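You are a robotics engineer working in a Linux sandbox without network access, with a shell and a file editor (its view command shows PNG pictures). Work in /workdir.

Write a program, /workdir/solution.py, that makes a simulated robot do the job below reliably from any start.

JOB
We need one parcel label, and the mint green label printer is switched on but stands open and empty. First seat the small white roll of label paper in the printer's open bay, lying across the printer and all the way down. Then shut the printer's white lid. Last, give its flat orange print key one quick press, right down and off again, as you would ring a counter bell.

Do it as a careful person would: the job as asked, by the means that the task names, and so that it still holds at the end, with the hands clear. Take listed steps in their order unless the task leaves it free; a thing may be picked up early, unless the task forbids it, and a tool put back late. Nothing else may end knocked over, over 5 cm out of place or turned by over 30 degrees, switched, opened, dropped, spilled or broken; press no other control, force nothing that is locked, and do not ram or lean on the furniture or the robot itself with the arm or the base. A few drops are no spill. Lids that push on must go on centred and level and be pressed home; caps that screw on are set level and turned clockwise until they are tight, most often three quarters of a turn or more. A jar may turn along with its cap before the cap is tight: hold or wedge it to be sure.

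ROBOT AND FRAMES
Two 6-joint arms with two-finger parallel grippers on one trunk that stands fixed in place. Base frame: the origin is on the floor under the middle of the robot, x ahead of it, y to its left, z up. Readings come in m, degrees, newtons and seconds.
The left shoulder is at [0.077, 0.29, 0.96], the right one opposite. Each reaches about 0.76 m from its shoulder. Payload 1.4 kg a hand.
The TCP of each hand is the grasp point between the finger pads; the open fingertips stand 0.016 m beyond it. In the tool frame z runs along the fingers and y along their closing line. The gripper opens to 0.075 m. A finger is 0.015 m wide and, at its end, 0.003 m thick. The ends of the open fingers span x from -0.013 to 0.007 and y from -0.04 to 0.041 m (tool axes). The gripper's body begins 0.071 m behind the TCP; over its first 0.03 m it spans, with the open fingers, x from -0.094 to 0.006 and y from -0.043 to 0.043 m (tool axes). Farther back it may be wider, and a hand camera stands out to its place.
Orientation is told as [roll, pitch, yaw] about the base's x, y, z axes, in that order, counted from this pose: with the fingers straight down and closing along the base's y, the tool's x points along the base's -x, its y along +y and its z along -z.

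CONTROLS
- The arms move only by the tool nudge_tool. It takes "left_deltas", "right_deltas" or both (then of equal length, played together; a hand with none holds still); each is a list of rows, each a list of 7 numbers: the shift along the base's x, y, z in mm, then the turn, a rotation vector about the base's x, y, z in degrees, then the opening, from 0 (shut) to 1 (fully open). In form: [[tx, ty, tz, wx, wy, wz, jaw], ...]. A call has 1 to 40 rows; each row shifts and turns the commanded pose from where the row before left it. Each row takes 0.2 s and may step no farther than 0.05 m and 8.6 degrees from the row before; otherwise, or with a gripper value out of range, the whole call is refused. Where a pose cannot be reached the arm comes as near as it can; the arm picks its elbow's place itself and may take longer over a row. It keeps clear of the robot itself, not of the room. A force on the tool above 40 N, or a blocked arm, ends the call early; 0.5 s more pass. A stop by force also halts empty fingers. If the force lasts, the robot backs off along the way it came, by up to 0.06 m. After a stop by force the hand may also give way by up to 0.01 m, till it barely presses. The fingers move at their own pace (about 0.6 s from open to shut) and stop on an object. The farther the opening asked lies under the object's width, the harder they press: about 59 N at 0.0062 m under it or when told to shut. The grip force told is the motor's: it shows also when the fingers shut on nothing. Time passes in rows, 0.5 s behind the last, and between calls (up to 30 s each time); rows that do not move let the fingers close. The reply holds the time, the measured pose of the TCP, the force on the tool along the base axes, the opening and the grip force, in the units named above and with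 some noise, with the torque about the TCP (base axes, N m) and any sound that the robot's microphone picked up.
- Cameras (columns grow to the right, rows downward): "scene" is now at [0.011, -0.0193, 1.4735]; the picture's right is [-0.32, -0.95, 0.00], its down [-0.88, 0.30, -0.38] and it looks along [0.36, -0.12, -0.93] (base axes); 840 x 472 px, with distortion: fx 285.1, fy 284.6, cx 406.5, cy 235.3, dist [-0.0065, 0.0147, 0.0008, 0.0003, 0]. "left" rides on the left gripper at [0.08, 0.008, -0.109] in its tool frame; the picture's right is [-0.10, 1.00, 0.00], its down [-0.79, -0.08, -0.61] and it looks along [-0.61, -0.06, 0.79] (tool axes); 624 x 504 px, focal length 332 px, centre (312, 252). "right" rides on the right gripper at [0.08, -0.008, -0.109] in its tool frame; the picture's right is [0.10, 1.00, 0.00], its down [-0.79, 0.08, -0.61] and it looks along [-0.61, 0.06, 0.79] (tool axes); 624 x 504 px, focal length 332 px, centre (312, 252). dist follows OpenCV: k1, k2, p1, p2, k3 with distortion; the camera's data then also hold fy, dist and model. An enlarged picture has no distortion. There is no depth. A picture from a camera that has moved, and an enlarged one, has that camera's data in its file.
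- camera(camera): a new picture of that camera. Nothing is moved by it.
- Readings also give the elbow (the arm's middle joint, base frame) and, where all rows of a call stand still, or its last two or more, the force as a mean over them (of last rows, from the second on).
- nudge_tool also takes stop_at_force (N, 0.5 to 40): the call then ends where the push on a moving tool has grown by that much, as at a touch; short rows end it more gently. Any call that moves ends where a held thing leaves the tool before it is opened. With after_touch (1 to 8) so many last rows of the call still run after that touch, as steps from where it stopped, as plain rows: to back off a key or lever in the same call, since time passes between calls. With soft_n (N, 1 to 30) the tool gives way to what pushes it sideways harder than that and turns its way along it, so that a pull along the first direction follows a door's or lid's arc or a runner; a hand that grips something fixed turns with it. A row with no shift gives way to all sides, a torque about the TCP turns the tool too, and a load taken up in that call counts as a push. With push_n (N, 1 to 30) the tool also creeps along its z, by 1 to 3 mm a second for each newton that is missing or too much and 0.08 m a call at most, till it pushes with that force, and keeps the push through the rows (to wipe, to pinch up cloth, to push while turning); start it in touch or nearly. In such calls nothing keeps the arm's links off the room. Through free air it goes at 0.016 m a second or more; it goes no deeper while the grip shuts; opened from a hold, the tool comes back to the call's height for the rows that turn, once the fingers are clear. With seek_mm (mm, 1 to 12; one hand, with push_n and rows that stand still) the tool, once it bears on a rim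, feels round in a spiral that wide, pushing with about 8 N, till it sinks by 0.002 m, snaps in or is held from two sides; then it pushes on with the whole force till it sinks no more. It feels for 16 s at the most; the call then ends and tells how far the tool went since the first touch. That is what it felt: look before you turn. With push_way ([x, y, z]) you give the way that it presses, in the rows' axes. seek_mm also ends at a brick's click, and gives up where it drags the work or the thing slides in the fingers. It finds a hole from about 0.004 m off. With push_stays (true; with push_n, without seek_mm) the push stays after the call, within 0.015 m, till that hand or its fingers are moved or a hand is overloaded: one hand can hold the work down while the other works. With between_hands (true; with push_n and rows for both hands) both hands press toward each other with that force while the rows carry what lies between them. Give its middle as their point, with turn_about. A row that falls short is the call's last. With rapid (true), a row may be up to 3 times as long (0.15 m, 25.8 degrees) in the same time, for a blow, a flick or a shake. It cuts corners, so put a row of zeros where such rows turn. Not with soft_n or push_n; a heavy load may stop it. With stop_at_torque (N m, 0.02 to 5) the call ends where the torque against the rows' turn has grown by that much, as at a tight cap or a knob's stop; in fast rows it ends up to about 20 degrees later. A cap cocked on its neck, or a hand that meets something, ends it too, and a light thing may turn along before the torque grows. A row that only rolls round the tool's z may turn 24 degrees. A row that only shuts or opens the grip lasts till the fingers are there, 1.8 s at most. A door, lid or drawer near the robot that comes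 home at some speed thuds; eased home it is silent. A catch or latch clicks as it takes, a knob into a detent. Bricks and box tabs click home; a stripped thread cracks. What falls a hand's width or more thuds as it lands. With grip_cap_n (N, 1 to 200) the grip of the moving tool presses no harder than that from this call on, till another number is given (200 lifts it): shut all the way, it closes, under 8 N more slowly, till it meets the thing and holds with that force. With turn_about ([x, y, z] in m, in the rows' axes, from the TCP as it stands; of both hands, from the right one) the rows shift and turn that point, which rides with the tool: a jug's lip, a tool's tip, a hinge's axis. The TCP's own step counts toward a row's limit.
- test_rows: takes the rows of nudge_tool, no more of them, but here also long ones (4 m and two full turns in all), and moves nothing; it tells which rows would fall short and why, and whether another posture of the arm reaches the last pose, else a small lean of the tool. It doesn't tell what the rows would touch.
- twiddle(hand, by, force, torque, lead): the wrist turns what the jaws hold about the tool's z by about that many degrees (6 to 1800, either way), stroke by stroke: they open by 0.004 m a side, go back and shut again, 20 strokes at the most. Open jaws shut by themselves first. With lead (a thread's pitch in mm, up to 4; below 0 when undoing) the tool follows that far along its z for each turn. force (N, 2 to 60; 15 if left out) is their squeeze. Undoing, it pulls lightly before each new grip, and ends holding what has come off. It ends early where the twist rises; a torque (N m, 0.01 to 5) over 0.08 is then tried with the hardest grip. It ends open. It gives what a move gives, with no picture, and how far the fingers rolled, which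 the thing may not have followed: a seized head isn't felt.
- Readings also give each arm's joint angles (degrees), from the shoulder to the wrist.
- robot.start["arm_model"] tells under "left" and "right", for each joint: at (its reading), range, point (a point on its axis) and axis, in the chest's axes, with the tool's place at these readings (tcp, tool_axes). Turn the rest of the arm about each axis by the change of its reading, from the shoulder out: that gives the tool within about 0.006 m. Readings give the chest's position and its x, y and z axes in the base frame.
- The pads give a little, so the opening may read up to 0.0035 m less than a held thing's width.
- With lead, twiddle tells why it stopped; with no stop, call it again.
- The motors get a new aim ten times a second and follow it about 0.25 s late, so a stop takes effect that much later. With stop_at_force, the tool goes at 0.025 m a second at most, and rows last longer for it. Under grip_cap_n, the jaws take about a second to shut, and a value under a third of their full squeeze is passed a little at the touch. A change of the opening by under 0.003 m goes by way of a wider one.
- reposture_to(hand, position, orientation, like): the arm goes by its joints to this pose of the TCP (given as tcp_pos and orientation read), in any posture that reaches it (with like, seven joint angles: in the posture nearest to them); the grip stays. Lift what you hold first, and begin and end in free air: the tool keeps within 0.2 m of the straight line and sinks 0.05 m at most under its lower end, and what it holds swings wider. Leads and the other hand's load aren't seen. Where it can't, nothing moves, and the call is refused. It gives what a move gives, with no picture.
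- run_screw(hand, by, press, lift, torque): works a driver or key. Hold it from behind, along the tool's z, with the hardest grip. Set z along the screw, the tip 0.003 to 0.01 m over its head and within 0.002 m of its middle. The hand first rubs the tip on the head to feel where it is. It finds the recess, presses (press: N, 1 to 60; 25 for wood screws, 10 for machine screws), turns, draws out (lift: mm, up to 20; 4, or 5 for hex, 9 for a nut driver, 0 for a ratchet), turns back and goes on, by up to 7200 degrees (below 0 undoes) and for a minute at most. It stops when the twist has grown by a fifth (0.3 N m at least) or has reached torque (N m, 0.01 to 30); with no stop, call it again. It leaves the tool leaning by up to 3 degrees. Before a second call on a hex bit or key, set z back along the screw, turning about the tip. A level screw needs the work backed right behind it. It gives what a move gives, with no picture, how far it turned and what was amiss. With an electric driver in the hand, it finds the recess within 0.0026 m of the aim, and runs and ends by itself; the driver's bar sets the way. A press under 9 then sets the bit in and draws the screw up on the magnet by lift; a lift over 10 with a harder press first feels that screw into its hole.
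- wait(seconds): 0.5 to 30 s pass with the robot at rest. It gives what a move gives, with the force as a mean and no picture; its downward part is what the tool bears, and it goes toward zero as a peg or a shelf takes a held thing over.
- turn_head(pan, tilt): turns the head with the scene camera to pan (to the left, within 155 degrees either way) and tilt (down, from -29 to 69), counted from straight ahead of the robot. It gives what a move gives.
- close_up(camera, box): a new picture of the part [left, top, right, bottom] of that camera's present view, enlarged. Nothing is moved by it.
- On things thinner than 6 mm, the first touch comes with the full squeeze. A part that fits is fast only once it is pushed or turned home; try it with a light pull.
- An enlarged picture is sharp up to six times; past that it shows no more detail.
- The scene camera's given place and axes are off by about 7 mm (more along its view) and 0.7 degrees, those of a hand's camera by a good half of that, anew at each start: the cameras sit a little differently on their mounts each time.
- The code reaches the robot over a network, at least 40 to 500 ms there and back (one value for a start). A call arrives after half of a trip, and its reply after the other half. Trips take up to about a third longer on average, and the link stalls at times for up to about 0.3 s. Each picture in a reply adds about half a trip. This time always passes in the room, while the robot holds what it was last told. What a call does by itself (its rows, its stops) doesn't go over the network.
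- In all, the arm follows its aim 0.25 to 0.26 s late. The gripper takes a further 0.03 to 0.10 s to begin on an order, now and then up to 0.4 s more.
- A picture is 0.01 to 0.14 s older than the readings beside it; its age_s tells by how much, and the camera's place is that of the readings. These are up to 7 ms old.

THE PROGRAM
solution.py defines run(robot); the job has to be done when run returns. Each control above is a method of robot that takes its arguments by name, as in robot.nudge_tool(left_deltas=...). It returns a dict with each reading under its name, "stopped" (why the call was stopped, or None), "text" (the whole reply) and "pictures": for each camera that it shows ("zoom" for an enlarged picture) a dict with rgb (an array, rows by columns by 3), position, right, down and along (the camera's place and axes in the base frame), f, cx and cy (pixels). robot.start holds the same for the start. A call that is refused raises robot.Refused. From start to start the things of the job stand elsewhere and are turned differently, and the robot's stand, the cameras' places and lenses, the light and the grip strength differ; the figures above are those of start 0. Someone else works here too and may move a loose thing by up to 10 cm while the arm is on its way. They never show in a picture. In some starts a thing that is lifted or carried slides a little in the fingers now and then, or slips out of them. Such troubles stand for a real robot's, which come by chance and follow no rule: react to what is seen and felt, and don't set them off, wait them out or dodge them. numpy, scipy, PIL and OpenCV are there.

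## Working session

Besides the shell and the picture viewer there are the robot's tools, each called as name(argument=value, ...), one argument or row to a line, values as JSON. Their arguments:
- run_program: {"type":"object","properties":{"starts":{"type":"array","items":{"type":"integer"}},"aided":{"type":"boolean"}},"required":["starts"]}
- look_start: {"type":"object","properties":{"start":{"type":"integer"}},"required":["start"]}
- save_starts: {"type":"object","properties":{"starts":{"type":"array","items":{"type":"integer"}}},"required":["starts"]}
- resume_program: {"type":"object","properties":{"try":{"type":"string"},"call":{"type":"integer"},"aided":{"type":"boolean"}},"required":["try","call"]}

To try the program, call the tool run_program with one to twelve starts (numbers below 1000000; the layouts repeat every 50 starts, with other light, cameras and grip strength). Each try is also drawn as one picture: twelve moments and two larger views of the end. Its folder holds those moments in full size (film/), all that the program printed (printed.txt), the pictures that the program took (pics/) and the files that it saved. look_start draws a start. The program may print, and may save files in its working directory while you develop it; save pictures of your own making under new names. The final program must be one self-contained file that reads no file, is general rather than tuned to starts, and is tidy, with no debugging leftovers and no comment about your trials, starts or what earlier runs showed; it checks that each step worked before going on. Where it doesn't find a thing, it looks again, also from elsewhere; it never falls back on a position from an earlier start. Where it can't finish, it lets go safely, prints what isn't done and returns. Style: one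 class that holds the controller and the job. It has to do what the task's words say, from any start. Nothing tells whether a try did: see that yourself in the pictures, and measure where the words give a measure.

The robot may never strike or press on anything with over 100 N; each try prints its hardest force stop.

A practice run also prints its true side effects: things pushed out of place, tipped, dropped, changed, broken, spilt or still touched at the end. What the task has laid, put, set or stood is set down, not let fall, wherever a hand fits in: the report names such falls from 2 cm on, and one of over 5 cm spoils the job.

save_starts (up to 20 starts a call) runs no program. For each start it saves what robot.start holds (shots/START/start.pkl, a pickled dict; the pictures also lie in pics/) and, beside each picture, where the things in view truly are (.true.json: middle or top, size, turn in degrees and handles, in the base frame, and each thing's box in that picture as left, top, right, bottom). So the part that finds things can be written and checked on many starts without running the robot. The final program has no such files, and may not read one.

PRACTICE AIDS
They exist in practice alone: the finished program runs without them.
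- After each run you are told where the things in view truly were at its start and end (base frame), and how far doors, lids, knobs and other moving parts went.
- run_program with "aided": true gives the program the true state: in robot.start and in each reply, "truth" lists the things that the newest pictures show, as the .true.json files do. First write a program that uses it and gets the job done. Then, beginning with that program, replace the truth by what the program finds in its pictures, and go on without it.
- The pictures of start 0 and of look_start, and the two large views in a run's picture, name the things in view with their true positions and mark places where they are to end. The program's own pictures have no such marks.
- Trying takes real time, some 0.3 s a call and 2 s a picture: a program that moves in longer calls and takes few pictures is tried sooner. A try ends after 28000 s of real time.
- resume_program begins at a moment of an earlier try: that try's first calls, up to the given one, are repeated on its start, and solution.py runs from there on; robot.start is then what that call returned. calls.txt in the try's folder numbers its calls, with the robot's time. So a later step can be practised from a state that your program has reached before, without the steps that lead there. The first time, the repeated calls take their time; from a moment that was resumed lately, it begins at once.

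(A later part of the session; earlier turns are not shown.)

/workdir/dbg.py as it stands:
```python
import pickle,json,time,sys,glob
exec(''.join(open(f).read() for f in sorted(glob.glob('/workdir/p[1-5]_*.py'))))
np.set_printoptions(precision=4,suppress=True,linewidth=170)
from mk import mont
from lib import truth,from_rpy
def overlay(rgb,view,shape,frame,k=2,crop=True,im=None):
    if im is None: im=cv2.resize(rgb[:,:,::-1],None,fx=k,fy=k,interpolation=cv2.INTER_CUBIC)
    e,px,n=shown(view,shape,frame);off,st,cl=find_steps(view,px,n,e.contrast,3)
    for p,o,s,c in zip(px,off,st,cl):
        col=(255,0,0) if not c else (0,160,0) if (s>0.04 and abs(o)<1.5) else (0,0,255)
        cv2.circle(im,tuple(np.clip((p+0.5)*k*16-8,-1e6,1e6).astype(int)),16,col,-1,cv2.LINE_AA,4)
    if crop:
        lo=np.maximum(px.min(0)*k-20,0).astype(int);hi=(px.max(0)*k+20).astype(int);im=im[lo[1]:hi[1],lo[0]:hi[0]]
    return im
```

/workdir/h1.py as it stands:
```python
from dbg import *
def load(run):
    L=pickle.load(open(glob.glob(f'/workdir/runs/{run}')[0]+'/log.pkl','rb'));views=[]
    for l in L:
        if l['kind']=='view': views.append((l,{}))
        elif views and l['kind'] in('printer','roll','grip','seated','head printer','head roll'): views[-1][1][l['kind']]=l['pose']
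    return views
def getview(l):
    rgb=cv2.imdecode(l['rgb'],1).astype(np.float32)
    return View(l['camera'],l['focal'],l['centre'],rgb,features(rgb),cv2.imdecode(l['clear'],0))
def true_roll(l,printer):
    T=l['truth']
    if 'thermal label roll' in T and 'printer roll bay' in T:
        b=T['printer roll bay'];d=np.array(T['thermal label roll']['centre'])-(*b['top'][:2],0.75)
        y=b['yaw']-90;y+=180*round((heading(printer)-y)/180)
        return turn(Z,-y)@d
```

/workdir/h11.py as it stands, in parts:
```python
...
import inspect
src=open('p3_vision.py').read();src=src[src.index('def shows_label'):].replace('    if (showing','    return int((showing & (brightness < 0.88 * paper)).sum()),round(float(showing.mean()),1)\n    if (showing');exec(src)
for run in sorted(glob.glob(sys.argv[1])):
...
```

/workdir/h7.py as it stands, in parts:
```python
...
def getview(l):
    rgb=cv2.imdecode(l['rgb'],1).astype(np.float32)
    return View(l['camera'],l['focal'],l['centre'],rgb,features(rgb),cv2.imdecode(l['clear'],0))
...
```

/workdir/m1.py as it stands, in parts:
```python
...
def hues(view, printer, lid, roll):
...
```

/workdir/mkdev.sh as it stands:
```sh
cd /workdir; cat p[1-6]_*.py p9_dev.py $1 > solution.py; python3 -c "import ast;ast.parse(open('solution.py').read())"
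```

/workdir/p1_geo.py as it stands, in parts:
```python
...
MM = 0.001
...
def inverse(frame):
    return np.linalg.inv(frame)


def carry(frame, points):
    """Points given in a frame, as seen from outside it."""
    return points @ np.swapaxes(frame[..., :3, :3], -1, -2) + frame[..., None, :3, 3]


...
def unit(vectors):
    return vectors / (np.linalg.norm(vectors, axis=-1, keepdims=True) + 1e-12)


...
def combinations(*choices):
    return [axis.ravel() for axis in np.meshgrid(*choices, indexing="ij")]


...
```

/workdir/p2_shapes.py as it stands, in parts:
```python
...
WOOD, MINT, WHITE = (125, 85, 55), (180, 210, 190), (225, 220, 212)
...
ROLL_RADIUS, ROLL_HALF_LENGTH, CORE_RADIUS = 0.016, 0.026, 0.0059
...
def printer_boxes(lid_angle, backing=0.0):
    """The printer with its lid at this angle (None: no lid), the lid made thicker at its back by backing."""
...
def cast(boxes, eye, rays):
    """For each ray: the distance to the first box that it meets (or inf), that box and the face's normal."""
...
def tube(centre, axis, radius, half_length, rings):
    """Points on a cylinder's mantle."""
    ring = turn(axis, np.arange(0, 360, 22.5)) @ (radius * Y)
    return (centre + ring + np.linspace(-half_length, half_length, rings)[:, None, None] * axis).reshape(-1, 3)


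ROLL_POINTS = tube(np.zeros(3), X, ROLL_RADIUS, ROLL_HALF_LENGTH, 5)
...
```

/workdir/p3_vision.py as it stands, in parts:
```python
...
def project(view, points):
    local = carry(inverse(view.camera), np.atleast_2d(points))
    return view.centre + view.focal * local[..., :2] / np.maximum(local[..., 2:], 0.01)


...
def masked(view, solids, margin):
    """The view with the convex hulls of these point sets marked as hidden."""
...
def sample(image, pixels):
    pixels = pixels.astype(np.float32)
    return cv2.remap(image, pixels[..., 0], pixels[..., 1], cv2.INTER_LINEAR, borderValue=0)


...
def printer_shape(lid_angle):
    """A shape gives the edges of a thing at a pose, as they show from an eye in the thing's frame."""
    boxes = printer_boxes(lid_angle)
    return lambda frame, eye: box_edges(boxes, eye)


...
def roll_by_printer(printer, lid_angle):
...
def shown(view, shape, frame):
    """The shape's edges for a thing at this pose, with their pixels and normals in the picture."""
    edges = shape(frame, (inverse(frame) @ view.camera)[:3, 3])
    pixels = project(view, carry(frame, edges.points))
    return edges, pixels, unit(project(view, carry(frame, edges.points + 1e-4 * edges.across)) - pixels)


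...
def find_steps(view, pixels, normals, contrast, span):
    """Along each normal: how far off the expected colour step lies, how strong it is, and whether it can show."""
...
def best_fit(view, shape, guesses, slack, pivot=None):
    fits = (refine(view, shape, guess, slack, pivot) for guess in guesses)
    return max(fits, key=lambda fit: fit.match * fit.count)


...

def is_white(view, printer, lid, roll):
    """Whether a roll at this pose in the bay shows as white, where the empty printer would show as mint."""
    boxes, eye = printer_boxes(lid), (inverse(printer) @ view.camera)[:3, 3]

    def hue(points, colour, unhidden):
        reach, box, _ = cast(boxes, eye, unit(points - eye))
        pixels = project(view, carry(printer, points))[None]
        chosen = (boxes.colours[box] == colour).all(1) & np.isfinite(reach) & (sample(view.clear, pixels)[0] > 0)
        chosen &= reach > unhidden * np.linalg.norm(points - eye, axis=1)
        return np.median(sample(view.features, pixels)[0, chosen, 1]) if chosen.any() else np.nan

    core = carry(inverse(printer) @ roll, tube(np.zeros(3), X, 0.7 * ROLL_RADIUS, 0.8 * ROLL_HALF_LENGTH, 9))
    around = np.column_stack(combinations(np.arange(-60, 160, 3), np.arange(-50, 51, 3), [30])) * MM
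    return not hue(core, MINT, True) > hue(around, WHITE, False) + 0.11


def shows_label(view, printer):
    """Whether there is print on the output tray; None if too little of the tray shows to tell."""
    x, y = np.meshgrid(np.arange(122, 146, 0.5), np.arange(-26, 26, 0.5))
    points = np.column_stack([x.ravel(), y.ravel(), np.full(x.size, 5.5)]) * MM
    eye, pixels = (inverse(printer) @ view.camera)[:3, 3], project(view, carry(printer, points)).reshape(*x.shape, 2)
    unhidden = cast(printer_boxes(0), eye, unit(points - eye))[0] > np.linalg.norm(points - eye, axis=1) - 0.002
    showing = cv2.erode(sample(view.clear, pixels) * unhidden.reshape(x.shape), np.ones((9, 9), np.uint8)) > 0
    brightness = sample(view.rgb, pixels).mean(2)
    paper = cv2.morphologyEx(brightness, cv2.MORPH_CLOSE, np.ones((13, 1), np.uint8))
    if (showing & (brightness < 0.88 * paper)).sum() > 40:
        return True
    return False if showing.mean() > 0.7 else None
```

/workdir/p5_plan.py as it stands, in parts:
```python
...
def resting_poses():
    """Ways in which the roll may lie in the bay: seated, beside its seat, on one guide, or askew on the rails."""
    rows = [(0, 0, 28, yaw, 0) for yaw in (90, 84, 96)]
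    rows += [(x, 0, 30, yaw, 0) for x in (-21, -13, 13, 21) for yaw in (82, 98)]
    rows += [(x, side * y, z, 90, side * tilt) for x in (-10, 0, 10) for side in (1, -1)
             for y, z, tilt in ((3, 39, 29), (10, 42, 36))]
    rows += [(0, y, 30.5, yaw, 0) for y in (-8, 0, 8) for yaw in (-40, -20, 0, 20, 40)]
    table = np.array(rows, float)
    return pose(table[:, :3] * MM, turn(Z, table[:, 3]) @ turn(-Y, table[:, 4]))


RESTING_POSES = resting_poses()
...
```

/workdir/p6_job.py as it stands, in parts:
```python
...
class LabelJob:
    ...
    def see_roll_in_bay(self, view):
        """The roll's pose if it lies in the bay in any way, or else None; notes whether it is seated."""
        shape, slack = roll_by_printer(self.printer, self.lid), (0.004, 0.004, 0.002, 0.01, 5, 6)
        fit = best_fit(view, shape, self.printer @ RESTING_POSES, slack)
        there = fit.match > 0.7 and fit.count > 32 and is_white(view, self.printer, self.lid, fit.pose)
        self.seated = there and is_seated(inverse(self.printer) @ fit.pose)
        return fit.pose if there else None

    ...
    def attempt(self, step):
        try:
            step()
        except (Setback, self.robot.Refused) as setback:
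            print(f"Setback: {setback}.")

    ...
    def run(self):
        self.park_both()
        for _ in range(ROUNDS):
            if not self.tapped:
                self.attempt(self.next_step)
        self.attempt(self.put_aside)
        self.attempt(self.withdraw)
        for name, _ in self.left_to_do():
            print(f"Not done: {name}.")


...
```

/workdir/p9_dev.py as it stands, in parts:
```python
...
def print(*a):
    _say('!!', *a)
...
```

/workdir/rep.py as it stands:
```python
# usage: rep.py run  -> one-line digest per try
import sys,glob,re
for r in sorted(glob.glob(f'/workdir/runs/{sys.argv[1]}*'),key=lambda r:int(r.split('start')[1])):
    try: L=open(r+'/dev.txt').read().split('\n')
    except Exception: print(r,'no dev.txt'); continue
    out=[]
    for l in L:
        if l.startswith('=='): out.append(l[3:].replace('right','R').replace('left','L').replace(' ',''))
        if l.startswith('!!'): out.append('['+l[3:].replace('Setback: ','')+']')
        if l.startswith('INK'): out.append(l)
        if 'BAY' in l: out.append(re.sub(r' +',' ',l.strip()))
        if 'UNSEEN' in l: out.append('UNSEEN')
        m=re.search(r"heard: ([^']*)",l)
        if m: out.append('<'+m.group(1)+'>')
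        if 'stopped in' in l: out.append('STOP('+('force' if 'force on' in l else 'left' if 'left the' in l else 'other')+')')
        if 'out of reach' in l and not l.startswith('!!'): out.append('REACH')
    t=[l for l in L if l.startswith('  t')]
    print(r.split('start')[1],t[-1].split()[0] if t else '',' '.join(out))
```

```bash
cd /workdir; cat > m2.py <<'EOF'
exec(open('m1.py').read().split('out=[]')[0])
out=[]
for r in sorted(glob.glob('/workdir/runs/0[23][0-9]_*')):
    if int(os.path.basename(r)[:3])<27 or not os.path.exists(r+'/log.pkl'): continue
    L=pickle.load(open(r+'/log.pkl','rb'));l=None;n=-1;seen=0;z=0
    for e in L:
        if e['kind']=='view': l=e;n+=1
        if e['kind']=='seated': break
        if (e['kind']=='head printer' and not z) or (e['kind']=='printer' and not seen and l['grip'] is not None):
            if e['kind']=='printer': seen=1
            else: z=1
            v=getview(l)
            if e['kind']=='printer': v=masked(v,[carry(l['tool']@l['grip'],ROLL_POINTS)],6)
            h,w=hues(v,e['pose'],l['lid'],e['pose']@RESTING_POSES[0])
            if len(h)>5: out.append((np.percentile(h-w,75),os.path.basename(r),n,l['hand'],len(h),np.round(np.percentile(h-w,(25,50,75,85)),2)))
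out.sort(key=lambda o:o[0])
print(len(out))
for o in out[:14]+out[-2:]: print(*o[1:])
EOF
python3 m2.py
```

```text
164
031_start35 1 zoom 93 [0.06 0.06 0.08 0.09]
032_start80 18 left 93 [0.04 0.08 0.12 0.18]
029_start12 6 right 114 [0.05 0.08 0.12 0.14]
031_start39 6 left 87 [0.01 0.1  0.13 0.15]
028_start24 43 left 65 [0.1  0.12 0.14 0.15]
030_start16 1 zoom 100 [0.11 0.12 0.15 0.18]
029_start12 1 zoom 97 [0.11 0.12 0.15 0.18]
031_start32 6 left 97 [0.06 0.1  0.15 0.21]
027_start33 11 left 78 [0.13 0.15 0.15 0.15]
032_start55 6 right 67 [0.11 0.13 0.16 0.18]
027_start26 13 left 91 [-0.05  0.03  0.16  0.23]
036_start62 6 right 99 [0.1  0.13 0.16 0.18]
031_start35 6 right 78 [0.1  0.14 0.16 0.18]
027_start11 1 zoom 111 [0.03 0.11 0.16 0.21]
029_start9 6 right 36 [0.38 0.41 0.43 0.44]
028_start9 6 right 6 [0.4  0.41 0.44 0.45]
```

```bash
cd /workdir; cat > m3.py <<'EOF'
exec(open('m1.py').read().split('out=[]')[0])
from multiprocessing import Pool
def one(r):
    out=[]
    L=pickle.load(open(r+'/log.pkl','rb'));l=None;n=-1;seen=0;z=0
    for e in L:
        if e['kind']=='view': l=e;n+=1
        if e['kind']=='seated': break
        if (e['kind']=='head printer' and not z) or (e['kind']=='printer' and not seen and l['grip'] is not None):
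            if e['kind']=='printer': seen=1
            else: z=1
            v=getview(l)
            if e['kind']=='printer': v=masked(v,[carry(l['tool']@l['grip'],ROLL_POINTS)],6)
            P=e['pose']
            f=best_fit(v,roll_by_printer(P,l['lid']),P@RESTING_POSES,(0.004, 0.004, 0.002, 0.01, 5, 6))
            h,w=hues(v,P,l['lid'],f.pose)
            if len(h)>0: out.append((f.match,f.count,os.path.basename(r),n,l['hand'],len(h),np.round(np.percentile(h-w,(25,50,75,85)),2),np.round((inverse(P)@f.pose)[:3,3]*1e3)))
    return out
rs=[r for r in sorted(glob.glob('/workdir/runs/0[23][0-9]_*')) if int(os.path.basename(r)[:3])>=27 and os.path.exists(r+'/log.pkl')]
out=sum(Pool(2).map(one,rs),[])
out.sort(key=lambda o:-o[0])
print(len(out))
for o in out[:20]: print(round(o[0],2),*o[1:])
EOF
time python3 m3.py; python3 lv.py 031_start35 1,6 1
```

```text
169
1.0 41 031_start10 1 zoom 81 [0.16 0.17 0.17 0.17] [-13.  -4.  31.]
1.0 30 034_start84 6 left 3 [0.2  0.21 0.21 0.22] [-12.  -2.  30.]
1.0 42 035_start70 1 zoom 90 [0.27 0.28 0.28 0.29] [17. -3. 31.]
0.98 47 037_start123 1 zoom 75 [0.25 0.25 0.26 0.26] [17. -3. 31.]
0.95 38 027_start25 1 zoom 63 [0.3  0.34 0.36 0.36] [ 5.  4. 28.]
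0.94 34 027_start15 18 left 75 [0.23 0.24 0.26 0.28] [-1.  4. 28.]
0.94 45 030_start23 1 zoom 83 [0.21 0.22 0.23 0.23] [17. -3. 31.]
0.93 39 036_start73 1 zoom 81 [0.24 0.25 0.26 0.26] [17. -4. 31.]
0.92 45 034_start60 1 zoom 126 [0.19 0.21 0.28 0.31] [ 2. -3. 28.]
0.92 45 035_start60 1 zoom 126 [0.19 0.21 0.28 0.31] [ 2. -3. 28.]
0.91 30 034_start52 1 zoom 36 [0.38 0.39 0.4  0.41] [ 7.  4. 29.]
0.9 38 031_start20 1 zoom 81 [0.27 0.27 0.28 0.28] [17. -3. 31.]
0.88 51 030_start17 6 left 126 [0.17 0.21 0.27 0.28] [-17.   2.  29.]
0.87 34 031_start34 6 left 54 [0.35 0.4  0.41 0.41] [ 3.  1. 29.]
0.87 40 028_start37 24 left 108 [0.25 0.28 0.32 0.32] [-19.  -1.  31.]
0.87 40 032_start75 1 zoom 84 [0.33 0.35 0.37 0.38] [10.  4. 29.]
0.86 32 037_start131 1 zoom 54 [0.36 0.38 0.39 0.39] [ 8. -4. 29.]
0.86 37 032_start87 36 left 79 [0.23 0.25 0.28 0.28] [ 3.  1. 28.]
0.86 36 029_start24 6 right 58 [0.26 0.29 0.31 0.32] [ 3. -1. 27.]
0.86 36 030_start20 1 zoom 82 [0.27 0.27 0.28 0.29] [17. -2. 31.]
real	1m39.634s
user	3m6.268s
sys	0m2.656s
```

View /workdir/v/lv.png

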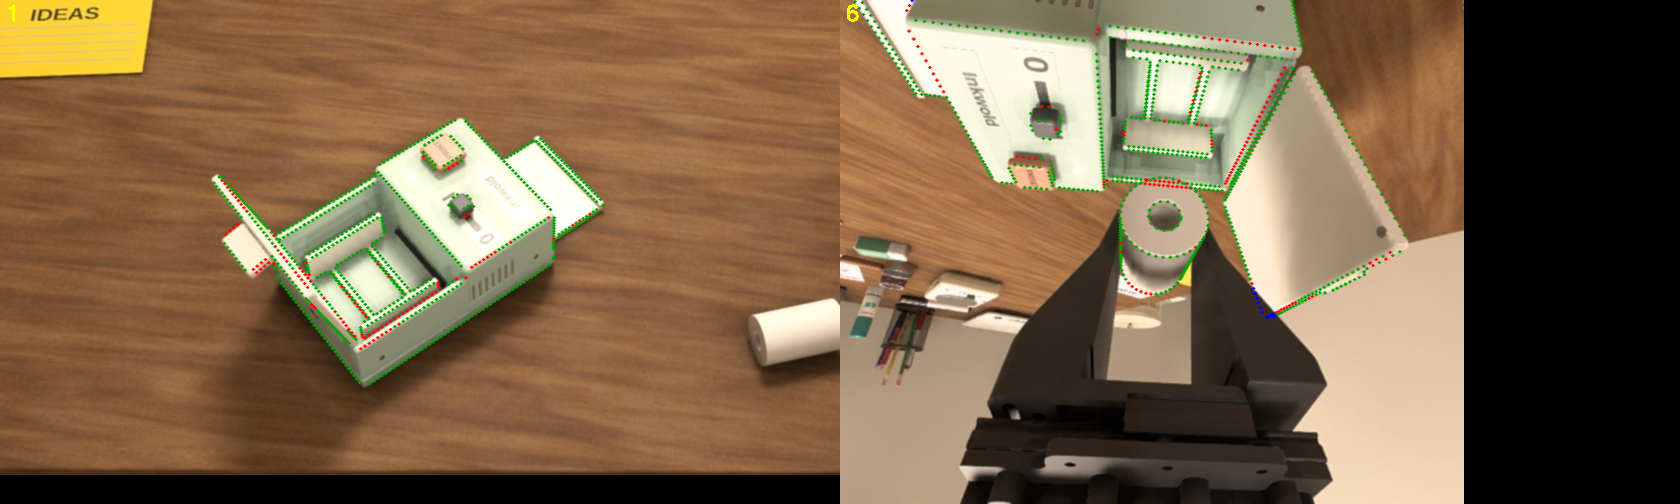

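```bash
cd /workdir; cat > m4.py <<'EOF'
exec(open('m1.py').read().split('out=[]')[0])
from multiprocessing import Pool
def one(r):
    out=[]
    L=pickle.load(open(r+'/log.pkl','rb'));l=None;n=-1;seen=0;z=0;k=0
    for e in L:
        if e['kind']=='view': l=e;n+=1
        if e['kind']=='seated':
            k+=1
            if k<3: out.append((True,os.path.basename(r),n,{a:l[a] for a in('camera','focal','centre','rgb','clear','lid','hand')},e['printer'],e['pose'],1,99))
        if not k and ((e['kind']=='head printer' and not z) or (e['kind']=='printer' and not seen and l['grip'] is not None)):
            if e['kind']=='printer': seen=1
            else: z=1
            v=getview(l)
            if e['kind']=='printer': v=masked(v,[carry(l['tool']@l['grip'],ROLL_POINTS)],6)
            P=e['pose']
            f=best_fit(v,roll_by_printer(P,l['lid']),P@RESTING_POSES,(0.004, 0.004, 0.002, 0.01, 5, 6))
            d={a:l[a] for a in('camera','focal','centre','rgb','clear','lid','hand')};d['clear']=cv2.imencode('.png',v.clear)[1]
            out.append((False,os.path.basename(r),n,d,P,f.pose,f.match,f.count))
    return out
rs=[r for r in sorted(glob.glob('/workdir/runs/0[23][0-9]_*')) if int(os.path.basename(r)[:3])>=27 and os.path.exists(r+'/log.pkl')]
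pickle.dump(sum(Pool(2).map(one,rs),[]),open('m4.pkl','wb'))
EOF
python3 m4.py
cat > m5.py <<'EOF'
exec(open('m1.py').read().split('out=[]')[0])
def bare(view,printer,lid,roll,r=0.85,h=0.9):
    behind=view._replace(clear=view.clear&(1-masked(view._replace(clear=np.ones_like(view.clear)),[carry(roll,tube(np.zeros(3),X,r*ROLL_RADIUS,h*ROLL_HALF_LENGTH,2))],0).clear))
    edges,pixels,normals=shown(view,printer_shape(lid),printer)
    eye=view.camera[:3,3]
    inside=(sample(behind.clear,pixels[None])[0]>0)&(np.abs(edges.points[:,0])<0.03)&(edges.points[:,2]<0.02)
    off,st,cl=find_steps(view,pixels,normals,edges.contrast,3)
    found=(st>0.04)&(np.abs(off)<1.5)
    return found[inside&cl].sum(),(inside&cl).sum()
out=[]
for real,name,n,l,P,f,m,c in pickle.load(open('m4.pkl','rb')):
    if m<0.7 or c<=32: continue
    v=getview(l);h,w=hues(v,P,l['lid'],f)
    a,b=bare(v,P,l['lid'],f)
    out.append((real,round(a/max(b,4),2),b,name,n,l['hand'],np.round(np.percentile(h-w,(50,75)),2) if len(h) else None,np.round((inverse(P)@f)[:3,3]*1e3)))
out.sort(key=lambda o:o[:2])
neg=[o for o in out if not o[0]];pos=[o for o in out if o[0]]
print(len(neg),len(pos))
for o in neg[:16]+pos[-12:]: print(*o)
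print(sorted(o[6][0] for o in neg if o[6] is not None)[:12])
EOF
python3 m5.py
```

```text
55 86
False 0.0 0 030_start20 1 zoom [0.27 0.28] [17. -2. 31.]
False 0.0 0 030_start23 1 zoom [0.22 0.23] [17. -3. 31.]
False 0.0 0 031_start10 1 zoom [0.17 0.17] [-13.  -4.  31.]
False 0.0 0 035_start70 1 zoom [0.28 0.28] [17. -3. 31.]
False 0.0 0 036_start73 1 zoom [0.25 0.26] [17. -4. 31.]
False 0.0 0 037_start123 1 zoom [0.25 0.26] [17. -3. 31.]
False 0.62 34 030_start21 1 zoom [0.29 0.31] [10. -4. 29.]
False 0.64 33 032_start75 1 zoom [0.35 0.37] [10.  4. 29.]
False 0.74 38 032_start72 1 zoom [0.21 0.22] [-12.  -0.  38.]
False 0.75 3 027_start31 1 zoom [0.37 0.38] [ 0.  3. 39.]
False 0.78 37 027_start22 1 zoom [0.24 0.25] [-12.  -0.  37.]
False 0.85 53 030_start17 6 left [0.21 0.27] [-17.   2.  29.]
False 0.85 20 031_start34 6 left [0.4  0.41] [ 3.  1. 29.]
False 0.86 7 031_start34 1 zoom [0.34 0.35] [ 4. -5. 28.]
False 0.88 50 027_start25 22 left [0.23 0.25] [ 6.  0. 37.]
False 0.88 78 032_start80 18 left [0.1  0.15] [ 3.  9. 31.]
True 0.09 55 032_start78 11 right [0.1  0.12] [-1.  1. 28.]
True 0.09 53 034_start52 25 left [-0.03 -0.  ] [ 2. -3. 28.]
True 0.11 45 037_start107 9 right [-0.08 -0.07] [  1. -10.  41.]
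True 0.13 75 034_start57 10 right [-0.02  0.01] [-1. -1. 28.]
True 0.14 7 031_start34 14 zoom [0.11 0.11] [ 0. -1. 28.]
True 0.14 78 037_start121 18 right [-0.01  0.  ] [-2. -0. 29.]
True 0.17 58 030_start19 11 right [-0.    0.04] [-1.  1. 27.]
True 0.29 55 029_start33 18 zoom [0.06 0.07] [-0.  0. 28.]
True 0.33 51 029_start9 14 zoom [0.  0.1] [-3. -0. 29.]
True 0.33 42 032_start87 41 left [-0.01 -0.  ] [-2. -1. 28.]
True 0.35 55 036_start59 18 zoom [0.03 0.04] [ 1.  1. 28.]
True 0.41 51 037_start104 10 left [0.06 0.25] [-1. -3. 28.]
[np.float64(0.08), np.float64(0.09), np.float64(0.1), np.float64(0.11), np.float64(0.15), np.float64(0.15), np.float64(0.17), np.float64(0.18), np.float64(0.2), np.float64(0.21), np.float64(0.21), np.float64(0.21)]
```

```bash
cd /workdir; mkdir -p bak/s5; cp p[1-6]_*.py bak/s5/; python3 - <<'EOF'
import re
s=open('p3_vision.py').read()
a=s.index('def is_white(');b=s.index('def shows_label(')
s=s[:a]+'''def is_white(view, printer, lid, roll):
    """Whether a roll at this pose in the bay shows as white, where the empty printer would show as mint."""
    boxes, eye = printer_boxes(lid), (inverse(printer) @ view.camera)[:3, 3]

    def hue(points, colour, unhidden, percentile):
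        reach, box, _ = cast(boxes, eye, unit(points - eye))
        pixels = project(view, carry(printer, points))[None]
        chosen = (boxes.colours[box] == colour).all(1) & np.isfinite(reach) & (sample(view.clear, pixels)[0] > 0)
        chosen &= reach > unhidden * np.linalg.norm(points - eye, axis=1)
        return np.percentile(sample(view.features, pixels)[0, chosen, 1], percentile) if chosen.any() else np.nan

    core = carry(inverse(printer) @ roll, tube(np.zeros(3), X, 0.7 * ROLL_RADIUS, 0.8 * ROLL_HALF_LENGTH, 9))
    around = np.column_stack(combinations(np.arange(-60, 160, 3), np.arange(-50, 51, 3), [30])) * MM
    return not hue(core, MINT, True, 75) > hue(around, WHITE, False, 50) + 0.16


def hides_rails(view, printer, lid, roll):
    """Whether the edges on the bay's floor are gone where a roll at this pose would hide them."""
    edges, pixels, normals = shown(view, printer_shape(lid), printer)
    offset, strength, clear = find_steps(view, pixels, normals, edges.contrast, 3)
    covered = sample(masked(view, [carry(roll, 0.87 * ROLL_POINTS)], 0).clear, pixels[None])[0] == 0
    behind = clear & covered & (np.abs(edges.points - (0, 0, 0.01)) < (0.03, 0.03, 0.01)).all(1)
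    return ((strength > 0.04) & (np.abs(offset) < 1.5))[behind].sum() <= max(behind.sum() / 2, 2)


'''+s[b:]
open('p3_vision.py','w').write(s)
s=open('p5_plan.py').read()
s=s.replace("for x in (-10, 0, 10) for side","for x in (-20, -10, 0, 10, 20) for side")
open('p5_plan.py','w').write(s)
s=open('p6_job.py').read()
s=s.replace("""        there = fit.match > 0.7 and fit.count > 32 and is_white(view, self.printer, self.lid, fit.pose)
""","""        there = fit.match > 0.7 and fit.count > 32 and all(
            test(view, self.printer, self.lid, fit.pose) for test in (is_white, hides_rails))
""")
s=s.replace("""        self.attempt(self.withdraw)
        for name""","""        self.attempt(self.withdraw)
        if not self.tapped:
            self.attempt(self.survey)
        for name""")
open('p6_job.py','w').write(s)
EOF
cat > m6.py <<'EOF'
from h1 import *
from collections import Counter
C=Counter()
for real,name,n,l,P,f,m,c in pickle.load(open('m4.pkl','rb')):
    if m<0.7 or c<=32: continue
    v=getview(l);a,b=is_white(v,P,l['lid'],f),hides_rails(v,P,l['lid'],f)
    C[real,bool(a),bool(b)]+=1
    if real!=(a and b): print(real,name,n,a,b)
print(C)
for run,ns in (('037_start104',(9,10)),('037_start106',(9,10)),('037_start112',(8,9))):
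    V=load(run+'*')
    for n in ns:
        l,fs=V[n];P=fs.get('printer',l['printer']);v=getview(l);t=time.time()
        f=best_fit(v,roll_by_printer(P,l['lid']),P@RESTING_POSES,(0.004, 0.004, 0.002, 0.01, 5, 6))
        print(run,n,round(f.match,2),f.count,(inverse(P)@f.pose)[:3,3]*1e3,is_white(v,P,l['lid'],f.pose),hides_rails(v,P,l['lid'],f.pose),round(time.time()-t,1))
EOF
python3 m6.py; ls runs | grep 037
```

```text
True 037_start104 10 False True
Counter({(True, True, True): 85, (False, False, False): 53, (False, False, True): 1, (False, True, False): 1, (True, False, True): 1})
037_start104 9 0.59 36 [ 1.4001  7.2315 30.6702] True True 1.4
037_start104 10 0.64 72 [17.2577  3.1499 38.9199] False True 1.4
037_start106 9 0.57 65 [19.2658 -0.6933 38.7526] True True 1.4
037_start106 10 0.61 69 [ 0.1521  3.0904 39.1858] False False 1.5
037_start112 8 0.93 80 [20.035   8.3194 41.3039] True True 1.5
037_start112 9 0.77 87 [20.5681  9.4241 40.7538] True True 1.5
037_start104
037_start106
037_start107
037_start110
037_start112
037_start114
037_start119
037_start121
037_start123
037_start128
037_start131
037_start135
```

```bash
cd /workdir; sh mkdev.sh
```

```text
(no output)
```

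run_program(
  starts=[66,74,77,81,82,83,85,86,88,89,100,101],
)

```text
start 66: the program ran to its end; ended at 193 s after 88 calls; force stops 0; side effects: none; picture: runs/038_start66/film.png
truly, at the start (base frame, m): thermal label roll middle [0.563, -0.182, 0.766], turned -177.0 degrees; printer roll bay top [0.5, -0.047, 0.762], turned -173.0 degrees; printer roll lid middle [0.507, -0.099, 0.846], turned to 105.0 degrees (shut 0.0, open 105.0); print key middle [0.462, 0.026, 0.813], slid to -0.0 (shut 0.0, open 0.002); printer power switch middle [0.504, 0.016, 0.813], slid to 0.012 (shut 0.0, open 0.012); label printer middle [0.493, 0.011, 0.779], turned -173.0 degrees
truly, at the end (base frame, m): printer roll bay top [0.5, -0.047, 0.762], turned -172.0 degrees; printer roll lid middle [0.5, -0.048, 0.802], turned to -0.0 degrees (shut 0.0, open 105.0); print key middle [0.462, 0.026, 0.814], slid to -0.0 (shut 0.0, open 0.002)
truly, parts that move: printer roll lid turns from 0 (shut) to 105 (open) degrees: 105 at the start, -0 to 105 on the way, -0 at the end; print key slides from 0 (shut) to 2 (open) mm: -0 at the start, -0 to -0 on the way, -0 at the end; printer power switch slides from 0 (shut) to 12 (open) mm: 12 at the start, 12 to 12 on the way, 12 at the end

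start 74: the program ran to its end; ended at 116 s after 60 calls; force stops 0; side effects: none; picture: runs/038_start74/film.png
truly, at the start (base frame, m): thermal label roll middle [0.532, -0.196, 0.766], turned 12.0 degrees; printer roll bay top [0.604, -0.046, 0.762], turned -74.0 degrees; printer roll lid middle [0.655, -0.032, 0.846], turned to 105.0 degrees (shut 0.0, open 105.0); print key middle [0.537, -0.094, 0.813], slid to -0.0 (shut 0.0, open 0.002); printer power switch middle [0.541, -0.052, 0.813], slid to 0.012 (shut 0.0, open 0.012); label printer middle [0.548, -0.062, 0.779], turned -74.0 degrees
truly, at the end (base frame, m): thermal label roll middle [0.606, -0.046, 0.778], turned -74.0 degrees; printer roll lid middle [0.605, -0.046, 0.802], turned to -0.0 degrees (shut 0.0, open 105.0); print key middle [0.537, -0.094, 0.814], slid to -0.0 (shut 0.0, open 0.002)
truly, parts that move: printer roll lid turns from 0 (shut) to 105 (open) degrees: 105 at the start, -0 to 105 on the way, -0 at the end; print key slides from 0 (shut) to 2 (open) mm: -0 at the start, -0 to -0 on the way, -0 at the end; printer power switch slides from 0 (shut) to 12 (open) mm: 12 at the start, 12 to 12 on the way, 12 at the end

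start 77: the program ran to its end; ended at 128 s after 57 calls; force stops 0; side effects: none; picture: runs/038_start77/film.png
truly, at the start (base frame, m): thermal label roll middle [0.41, -0.169, 0.766], turned 17.0 degrees; printer roll bay top [0.518, 0.202, 0.762], turned -120.0 degrees; printer roll lid middle [0.564, 0.175, 0.846], turned to 105.0 degrees (shut 0.0, open 105.0); print key middle [0.437, 0.216, 0.813], slid to -0.0 (shut 0.0, open 0.002); printer power switch middle [0.47, 0.243, 0.813], slid to 0.012 (shut 0.0, open 0.012); label printer middle [0.467, 0.231, 0.779], turned -120.0 degrees
truly, at the end (base frame, m): printer roll bay top [0.518, 0.202, 0.762], turned -120.0 degrees; printer roll lid middle [0.519, 0.201, 0.802], turned to -0.0 degrees (shut 0.0, open 105.0); print key middle [0.437, 0.216, 0.814], slid to -0.0 (shut 0.0, open 0.002); printer power switch middle [0.47, 0.243, 0.813], slid to 0.012 (shut 0.0, open 0.012); label printer middle [0.467, 0.231, 0.779], turned -120.0 degrees
truly, parts that move: printer roll lid turns from 0 (shut) to 105 (open) degrees: 105 at the start, -0 to 105 on the way, -0 at the end; print key slides from 0 (shut) to 2 (open) mm: -0 at the start, -0 to -0 on the way, -0 at the end; printer power switch slides from 0 (shut) to 12 (open) mm: 12 at the start, 12 to 12 on the way, 12 at the end; wax warmer switch slides from 0 (shut) to 12 (open) mm: 0 at the start, 0 to 0 on the way, 0 at the end

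start 81: the program ran to its end; ended at 118 s after 64 calls; force stops 0; side effects: none; picture: runs/038_start81/film.png
truly, at the start (base frame, m): thermal label roll middle [0.412, -0.227, 0.766], turned -177.0 degrees; printer roll lid middle [0.497, 0.009, 0.846], turned to 105.0 degrees (shut 0.0, open 105.0); print key middle [0.628, -0.014, 0.813], slid to -0.0 (shut 0.0, open 0.002); printer power switch middle [0.599, -0.046, 0.813], slid to 0.012 (shut 0.0, open 0.012); label printer middle [0.601, -0.033, 0.779], turned 68.0 degrees
truly, at the end (base frame, m): thermal label roll middle [0.55, -0.009, 0.778], turned -113.0 degrees; printer roll lid middle [0.545, -0.01, 0.802], turned to -0.0 degrees (shut 0.0, open 105.0); print key middle [0.628, -0.015, 0.814], slid to -0.0 (shut 0.0, open 0.002)
truly, parts that move: printer roll lid turns from 0 (shut) to 105 (open) degrees: 105 at the start, -0 to 105 on the way, -0 at the end; print key slides from 0 (shut) to 2 (open) mm: -0 at the start, -0 to -0 on the way, -0 at the end; printer power switch slides from 0 (shut) to 12 (open) mm: 12 at the start, 12 to 12 on the way, 12 at the end; wax warmer switch slides from 0 (shut) to 12 (open) mm: 0 at the start, 0 to 0 on the way, 0 at the end

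start 82: the program ran to its end; ended at 144 s after 81 calls; force stops 0; side effects: none; picture: runs/038_start82/film.png
truly, at the start (base frame, m): thermal label roll middle [0.454, -0.126, 0.766], turned -158.0 degrees; printer roll bay top [0.5, 0.113, 0.762], turned -171.0 degrees; printer roll lid middle [0.509, 0.061, 0.846], turned to 105.0 degrees (shut 0.0, open 105.0); print key middle [0.46, 0.185, 0.813], slid to -0.0 (shut 0.0, open 0.002); printer power switch middle [0.502, 0.177, 0.813], slid to 0.012 (shut 0.0, open 0.012); label printer middle [0.491, 0.171, 0.779], turned -171.0 degrees; index card middle [0.64, 0.29, 0.751], turned -87.0 degrees
truly, at the end (base frame, m): printer roll bay top [0.5, 0.113, 0.762], turned -171.0 degrees; printer roll lid middle [0.5, 0.112, 0.802], turned to -0.0 degrees (shut 0.0, open 105.0); print key middle [0.46, 0.185, 0.814], slid to -0.0 (shut 0.0, open 0.002); printer power switch middle [0.502, 0.176, 0.813], slid to 0.012 (shut 0.0, open 0.012); label printer middle [0.491, 0.171, 0.779], turned -171.0 degrees
truly, parts that move: printer roll lid turns from 0 (shut) to 105 (open) degrees: 105 at the start, -0 to 105 on the way, -0 at the end; print key slides from 0 (shut) to 2 (open) mm: -0 at the start, -0 to -0 on the way, -0 at the end; printer power switch slides from 0 (shut) to 12 (open) mm: 12 at the start, 12 to 12 on the way, 12 at the end

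start 83: the program ran to its end; ended at 150 s after 77 calls; force stops 0; side effects: none; picture: runs/038_start83/film.png
truly, at the start (base frame, m): thermal label roll middle [0.45, -0.079, 0.766], turned 74.0 degrees; printer roll lid middle [0.747, 0.008, 0.846], turned to 105.0 degrees (shut 0.0, open 105.0); print key middle [0.634, -0.061, 0.813], slid to -0.0 (shut 0.0, open 0.002); printer power switch middle [0.635, -0.019, 0.813], slid to 0.012 (shut 0.0, open 0.012); label printer middle [0.642, -0.029, 0.779], turned -71.0 degrees
truly, at the end (base frame, m): thermal label roll middle [0.697, -0.009, 0.778], turned 111.0 degrees; printer roll bay top [0.697, -0.01, 0.762], turned -71.0 degrees; printer roll lid middle [0.698, -0.009, 0.802], turned to -0.0 degrees (shut 0.0, open 105.0); print key middle [0.634, -0.061, 0.814], slid to -0.0 (shut 0.0, open 0.002)
truly, parts that move: printer roll lid turns from 0 (shut) to 105 (open) degrees: 105 at the start, -0 to 105 on the way, -0 at the end; print key slides from 0 (shut) to 2 (open) mm: -0 at the start, -0 to -0 on the way, -0 at the end; printer power switch slides from 0 (shut) to 12 (open) mm: 12 at the start, 12 to 12 on the way, 12 at the end; wax warmer switch slides from 0 (shut) to 12 (open) mm: 0 at the start, 0 to 0 on the way, 0 at the end

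start 85: the program ran to its end; ended at 106 s after 57 calls; force stops 0; side effects: none; picture: runs/038_start85/film.png
truly, at the start (base frame, m): thermal label roll middle [0.436, -0.171, 0.766], turned -77.0 degrees; printer roll bay top [0.468, 0.093, 0.762], turned 38.0 degrees; printer roll lid middle [0.436, 0.135, 0.846], turned to 105.0 degrees (shut 0.0, open 105.0); print key middle [0.538, 0.05, 0.813], slid to -0.0 (shut 0.0, open 0.002); printer power switch middle [0.497, 0.037, 0.813], slid to 0.012 (shut 0.0, open 0.012); label printer middle [0.504, 0.047, 0.779], turned 38.0 degrees; index card middle [0.69, 0.34, 0.751], turned -87.0 degrees
truly, at the end (base frame, m): thermal label roll middle [0.468, 0.095, 0.778], turned -142.0 degrees; printer roll bay top [0.468, 0.093, 0.762], turned 38.0 degrees; printer roll lid middle [0.467, 0.094, 0.802], turned to -0.0 degrees (shut 0.0, open 105.0); print key middle [0.538, 0.05, 0.814], slid to -0.0 (shut 0.0, open 0.002)
truly, parts that move: printer roll lid turns from 0 (shut) to 105 (open) degrees: 105 at the start, -0 to 105 on the way, -0 at the end; print key slides from 0 (shut) to 2 (open) mm: -0 at the start, -0 to -0 on the way, -0 at the end; printer power switch slides from 0 (shut) to 12 (open) mm: 12 at the start, 12 to 12 on the way, 12 at the end

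start 86: the program ran to its end; ended at 107 s after 62 calls; force stops 0; side effects: none; picture: runs/038_start86/film.png
truly, at the start (base frame, m): thermal label roll middle [0.443, -0.025, 0.766], turned 56.0 degrees; printer roll bay top [0.519, 0.243, 0.762], turned -5.0 degrees; printer roll lid middle [0.523, 0.296, 0.846], turned to 105.0 degrees (shut 0.0, open 105.0); print key middle [0.54, 0.164, 0.813], slid to -0.0 (shut 0.0, open 0.002); printer power switch middle [0.501, 0.182, 0.813], slid to 0.012 (shut 0.0, open 0.012); label printer middle [0.514, 0.185, 0.779], turned -5.0 degrees
truly, at the end (base frame, m): printer roll lid middle [0.519, 0.244, 0.802], turned to -0.0 degrees (shut 0.0, open 105.0); print key middle [0.54, 0.163, 0.814], slid to -0.0 (shut 0.0, open 0.002); printer power switch middle [0.501, 0.182, 0.813], slid to 0.012 (shut 0.0, open 0.012); label printer middle [0.514, 0.184, 0.779], turned -5.0 degrees
truly, parts that move: printer roll lid turns from 0 (shut) to 105 (open) degrees: 105 at the start, -0 to 105 on the way, -0 at the end; print key slides from 0 (shut) to 2 (open) mm: -0 at the start, -0 to -0 on the way, -0 at the end; printer power switch slides from 0 (shut) to 12 (open) mm: 12 at the start, 12 to 12 on the way, 12 at the end

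start 88: the program ran to its end; ended at 128 s after 69 calls; force stops 0; side effects: none; picture: runs/038_start88/film.png
truly, at the start (base frame, m): thermal label roll middle [0.442, -0.085, 0.766], turned -118.0 degrees; printer roll lid middle [0.396, 0.097, 0.846], turned to 105.0 degrees (shut 0.0, open 105.0); print key middle [0.525, 0.13, 0.813], slid to -0.0 (shut 0.0, open 0.002); printer power switch middle [0.511, 0.089, 0.813], slid to 0.012 (shut 0.0, open 0.012); label printer middle [0.507, 0.101, 0.779], turned 92.0 degrees
truly, at the end (base frame, m): printer roll bay top [0.449, 0.099, 0.762], turned 92.0 degrees; printer roll lid middle [0.448, 0.099, 0.802], turned to -0.0 degrees (shut 0.0, open 105.0); print key middle [0.525, 0.13, 0.814], slid to -0.0 (shut 0.0, open 0.002)
truly, parts that move: printer roll lid turns from 0 (shut) to 105 (open) degrees: 105 at the start, -0 to 105 on the way, -0 at the end; print key slides from 0 (shut) to 2 (open) mm: -0 at the start, -0 to -0 on the way, -0 at the end; printer power switch slides from 0 (shut) to 12 (open) mm: 12 at the start, 12 to 12 on the way, 12 at the end

start 89: the program ran to its end; ended at 169 s after 91 calls; force stops 0; side effects: none; picture: runs/038_start89/film.png
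truly, at the start (base frame, m): thermal label roll middle [0.417, -0.12, 0.766], turned -89.0 degrees; printer roll bay top [0.501, 0.194, 0.762], turned 47.0 degrees; printer roll lid middle [0.462, 0.23, 0.846], turned to 105.0 degrees (shut 0.0, open 105.0); print key middle [0.576, 0.161, 0.813], slid to -0.0 (shut 0.0, open 0.002); printer power switch middle [0.538, 0.143, 0.813], slid to 0.012 (shut 0.0, open 0.012); label printer middle [0.543, 0.154, 0.779], turned 47.0 degrees; index card middle [0.64, 0.34, 0.751], turned -87.0 degrees
truly, at the end (base frame, m): printer roll bay top [0.501, 0.194, 0.762], turned 46.0 degrees; printer roll lid middle [0.5, 0.195, 0.802], turned to -0.0 degrees (shut 0.0, open 105.0); print key middle [0.576, 0.161, 0.814], slid to -0.0 (shut 0.0, open 0.002)
truly, parts that move: printer roll lid turns from 0 (shut) to 105 (open) degrees: 105 at the start, -0 to 105 on the way, -0 at the end; print key slides from 0 (shut) to 2 (open) mm: -0 at the start, -0 to -0 on the way, -0 at the end; printer power switch slides from 0 (shut) to 12 (open) mm: 12 at the start, 12 to 12 on the way, 12 at the end; wax warmer switch slides from 0 (shut) to 12 (open) mm: 0 at the start, 0 to 0 on the way, 0 at the end

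start 100: the program ran to its end; ended at 149 s after 81 calls; force stops 0; side effects: none; picture: runs/038_start100/film.png
truly, at the start (base frame, m): thermal label roll middle [0.458, -0.218, 0.766], turned 41.0 degrees; printer roll bay top [0.546, 0.029, 0.762], turned 129.0 degrees; printer roll lid middle [0.505, -0.004, 0.846], turned to 105.0 degrees (shut 0.0, open 105.0); print key middle [0.589, 0.099, 0.813], slid to -0.0 (shut 0.0, open 0.002); printer power switch middle [0.602, 0.058, 0.813], slid to 0.012 (shut 0.0, open 0.012); label printer middle [0.592, 0.065, 0.779], turned 129.0 degrees
truly, at the end (base frame, m): printer roll bay top [0.546, 0.029, 0.762], turned 129.0 degrees; printer roll lid middle [0.545, 0.028, 0.802], turned to -0.0 degrees (shut 0.0, open 105.0); print key middle [0.589, 0.099, 0.814], slid to -0.0 (shut 0.0, open 0.002)
truly, parts that move: printer roll lid turns from 0 (shut) to 105 (open) degrees: 105 at the start, -0 to 105 on the way, -0 at the end; print key slides from 0 (shut) to 2 (open) mm: -0 at the start, -0 to -0 on the way, -0 at the end; printer power switch slides from 0 (shut) to 12 (open) mm: 12 at the start, 12 to 12 on the way, 12 at the end

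start 101: the program ran to its end; ended at 159 s after 83 calls; force stops 0; side effects: none; picture: runs/038_start101/film.png
truly, at the start (base frame, m): thermal label roll middle [0.569, -0.216, 0.766], turned -20.0 degrees; printer roll bay top [0.546, -0.111, 0.762], turned 152.0 degrees; printer roll lid middle [0.521, -0.158, 0.846], turned to 105.0 degrees (shut 0.0, open 105.0); print key middle [0.557, -0.03, 0.813], slid to -0.0 (shut 0.0, open 0.002); printer power switch middle [0.586, -0.062, 0.813], slid to 0.012 (shut 0.0, open 0.012); label printer middle [0.573, -0.06, 0.779], turned 152.0 degrees
truly, at the end (base frame, m): thermal label roll middle [0.546, -0.11, 0.778], turned -28.0 degrees; printer roll bay top [0.546, -0.111, 0.762], turned 152.0 degrees; printer roll lid middle [0.545, -0.112, 0.802], turned to -0.0 degrees (shut 0.0, open 105.0); print key middle [0.558, -0.03, 0.814], slid to -0.0 (shut 0.0, open 0.002)
truly, parts that move: printer roll lid turns from 0 (shut) to 105 (open) degrees: 105 at the start, -0 to 105 on the way, -0 at the end; print key slides from 0 (shut) to 2 (open) mm: -0 at the start, -0 to -0 on the way, -0 at the end; printer power switch slides from 0 (shut) to 12 (open) mm: 12 at the start, 12 to 12 on the way, 12 at the end
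```

```bash
cd /workdir; python3 rep.py 038 | cut -c1-600
```

```text
66 t192.7 pickR15 [the roll is not where it was.] pickRends lay_downR15 pickR20 seatR BAY [ 2. -1. 27.6] [-0.1 -0.6] True shut_lid <click> tap_key <click> INK True
74 t116.2 pickRends seatR UNSEEN BAY [-1.7 0.7 28.4] [1.5 1.3] True shut_lid <click> tap_key <click> INK True
77 t128.3 pickL0 seatL BAY [-2.6 -0.8 29.6] [-0.2 -0.6] True shut_lid <click> tap_key <click> INK True
81 t117.8 pickR35 seatR BAY [ 2.4 2.9 28.1] [ 0.3 -0.1] True shut_lid <click> tap_key <click> INK True
82 t144.1 pickR10 lay_downL5 pickL5 seatL BAY [-2.2 0.5 28.6] [0.2 0.1] True shut_lid <click> tap_key <click> INK True
83 t149.9 pickRends seatR UNSEEN UNSEEN UNSEEN BAY [ 0.2 -0.7 28. ] [-1.2 -0.4] True shut_lid shut_lid <click> tap_key <click> INK True
85 t105.9 pickR25 seatR BAY [-1.6 1.4 27.4] [0.2 0.1] True shut_lid <click> tap_key <click> INK True
86 t107.2 pickL0 seatL BAY [-0.5 0.2 28.8] [-0.1 6.8] True shut_lid <click> tap_key <click> INK None peer_at INK True
88 t128.3 pickL0 [the roll is not where it was.] pickL10 seatL BAY [-3. -1.4 28.2] [-0.2 -0.6] True shut_lid <click> tap_key <click> INK True
89 t169.0 pickL25 [the roll is not where it was.] pickR10 lay_downL0 pickL0 seatL BAY [-0.1 0.1 27.6] [-0. 0.8] True shut_lid <click> tap_key <click> INK True
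100 t148.6 pickR10 lay_downL25 pickL25 seatL BAY [ 0.8 -1.4 28.6] [-0.1 -0.6] True shut_lid <click> tap_key <click> INK True
101 t158.8 pickRends lay_downR20 pickR20 seatR BAY [ 0.4 0. 28.4] [-0.5 0. ] True shut_lid <click> tap_key <click> INK True
```

```bash
cd /workdir; ls runs/038_start74 runs/038_start74/film; tail -n 12 runs/038_start74/calls.txt | cut -c1-200; grep -c click runs/038_start74/calls.txt; grep -n "UNSEEN" -B2 -A1 runs/038_start83/dev.txt | cut -c1-220
```

```text
runs/038_start74:
calls.txt
dev.txt
film
film.png
log.pkl
pics
printed.txt
solution.py

runs/038_start74/film:
00_0s.png
01_13s.png
02_18s.png
03_30s.png
04_46s.png
05_48s.png
06_66s.png
07_72s.png
08_80s.png
09_101s.png
10_106s.png
11_116s.png
49 100.5 s nudge_tool
50 100.6 s camera
51 102.0 s nudge_tool
52 102.8 s nudge_tool
53 102.9 s camera
54 104.0 s nudge_tool
55 106.0 s nudge_tool
56 107.3 s nudge_tool
57 110.9 s wait
58 111.0 s camera
59 115.0 s nudge_tool
60 116.2 s nudge_tool
0
22-    ROLL [-0.8 -1.8 71.7] [-0.1 -0.4] 
23-  t31.8 r n2 d [ -2  -2 -26] Fz 1.3 op 0.0518 e 50   miss [ 1.1 -0.2  6.7]
24:view 8 right 0.9 grip [ 4.7  0.2 16.7] y90.2 [-1.2 -0. ] UNSEEN
25-    ROLL [-1.2  0.3 63.7] [ 0. -0.] 
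26-  t32.7 r n1 d [-1  2 -3] Fz 2.0 op 0.0518 e 50   miss [-0.9 -0.7 -1.4]
27:view 9 right 0.9 grip [ 4.7  0.2 16.7] y90.2 [-1.2 -0. ] UNSEEN
28-    ROLL [ 1.2  0.4 55.6] [ 0.  -0.1] 
29-  t34.0 r n3 d [ 2  1 -9] Fz 1.1 op 0.0518 e 50   miss [ 0.5 -0.2  0.1]
30:view 10 right 0.9 <0.00/0> <0.00/0> grip [ 4.7  0.2 16.7] y90.2 [-1.2 -0. ] UNSEEN
31-    ROLL [-0.4  0.3 45.1] [0.  0.1] 
```

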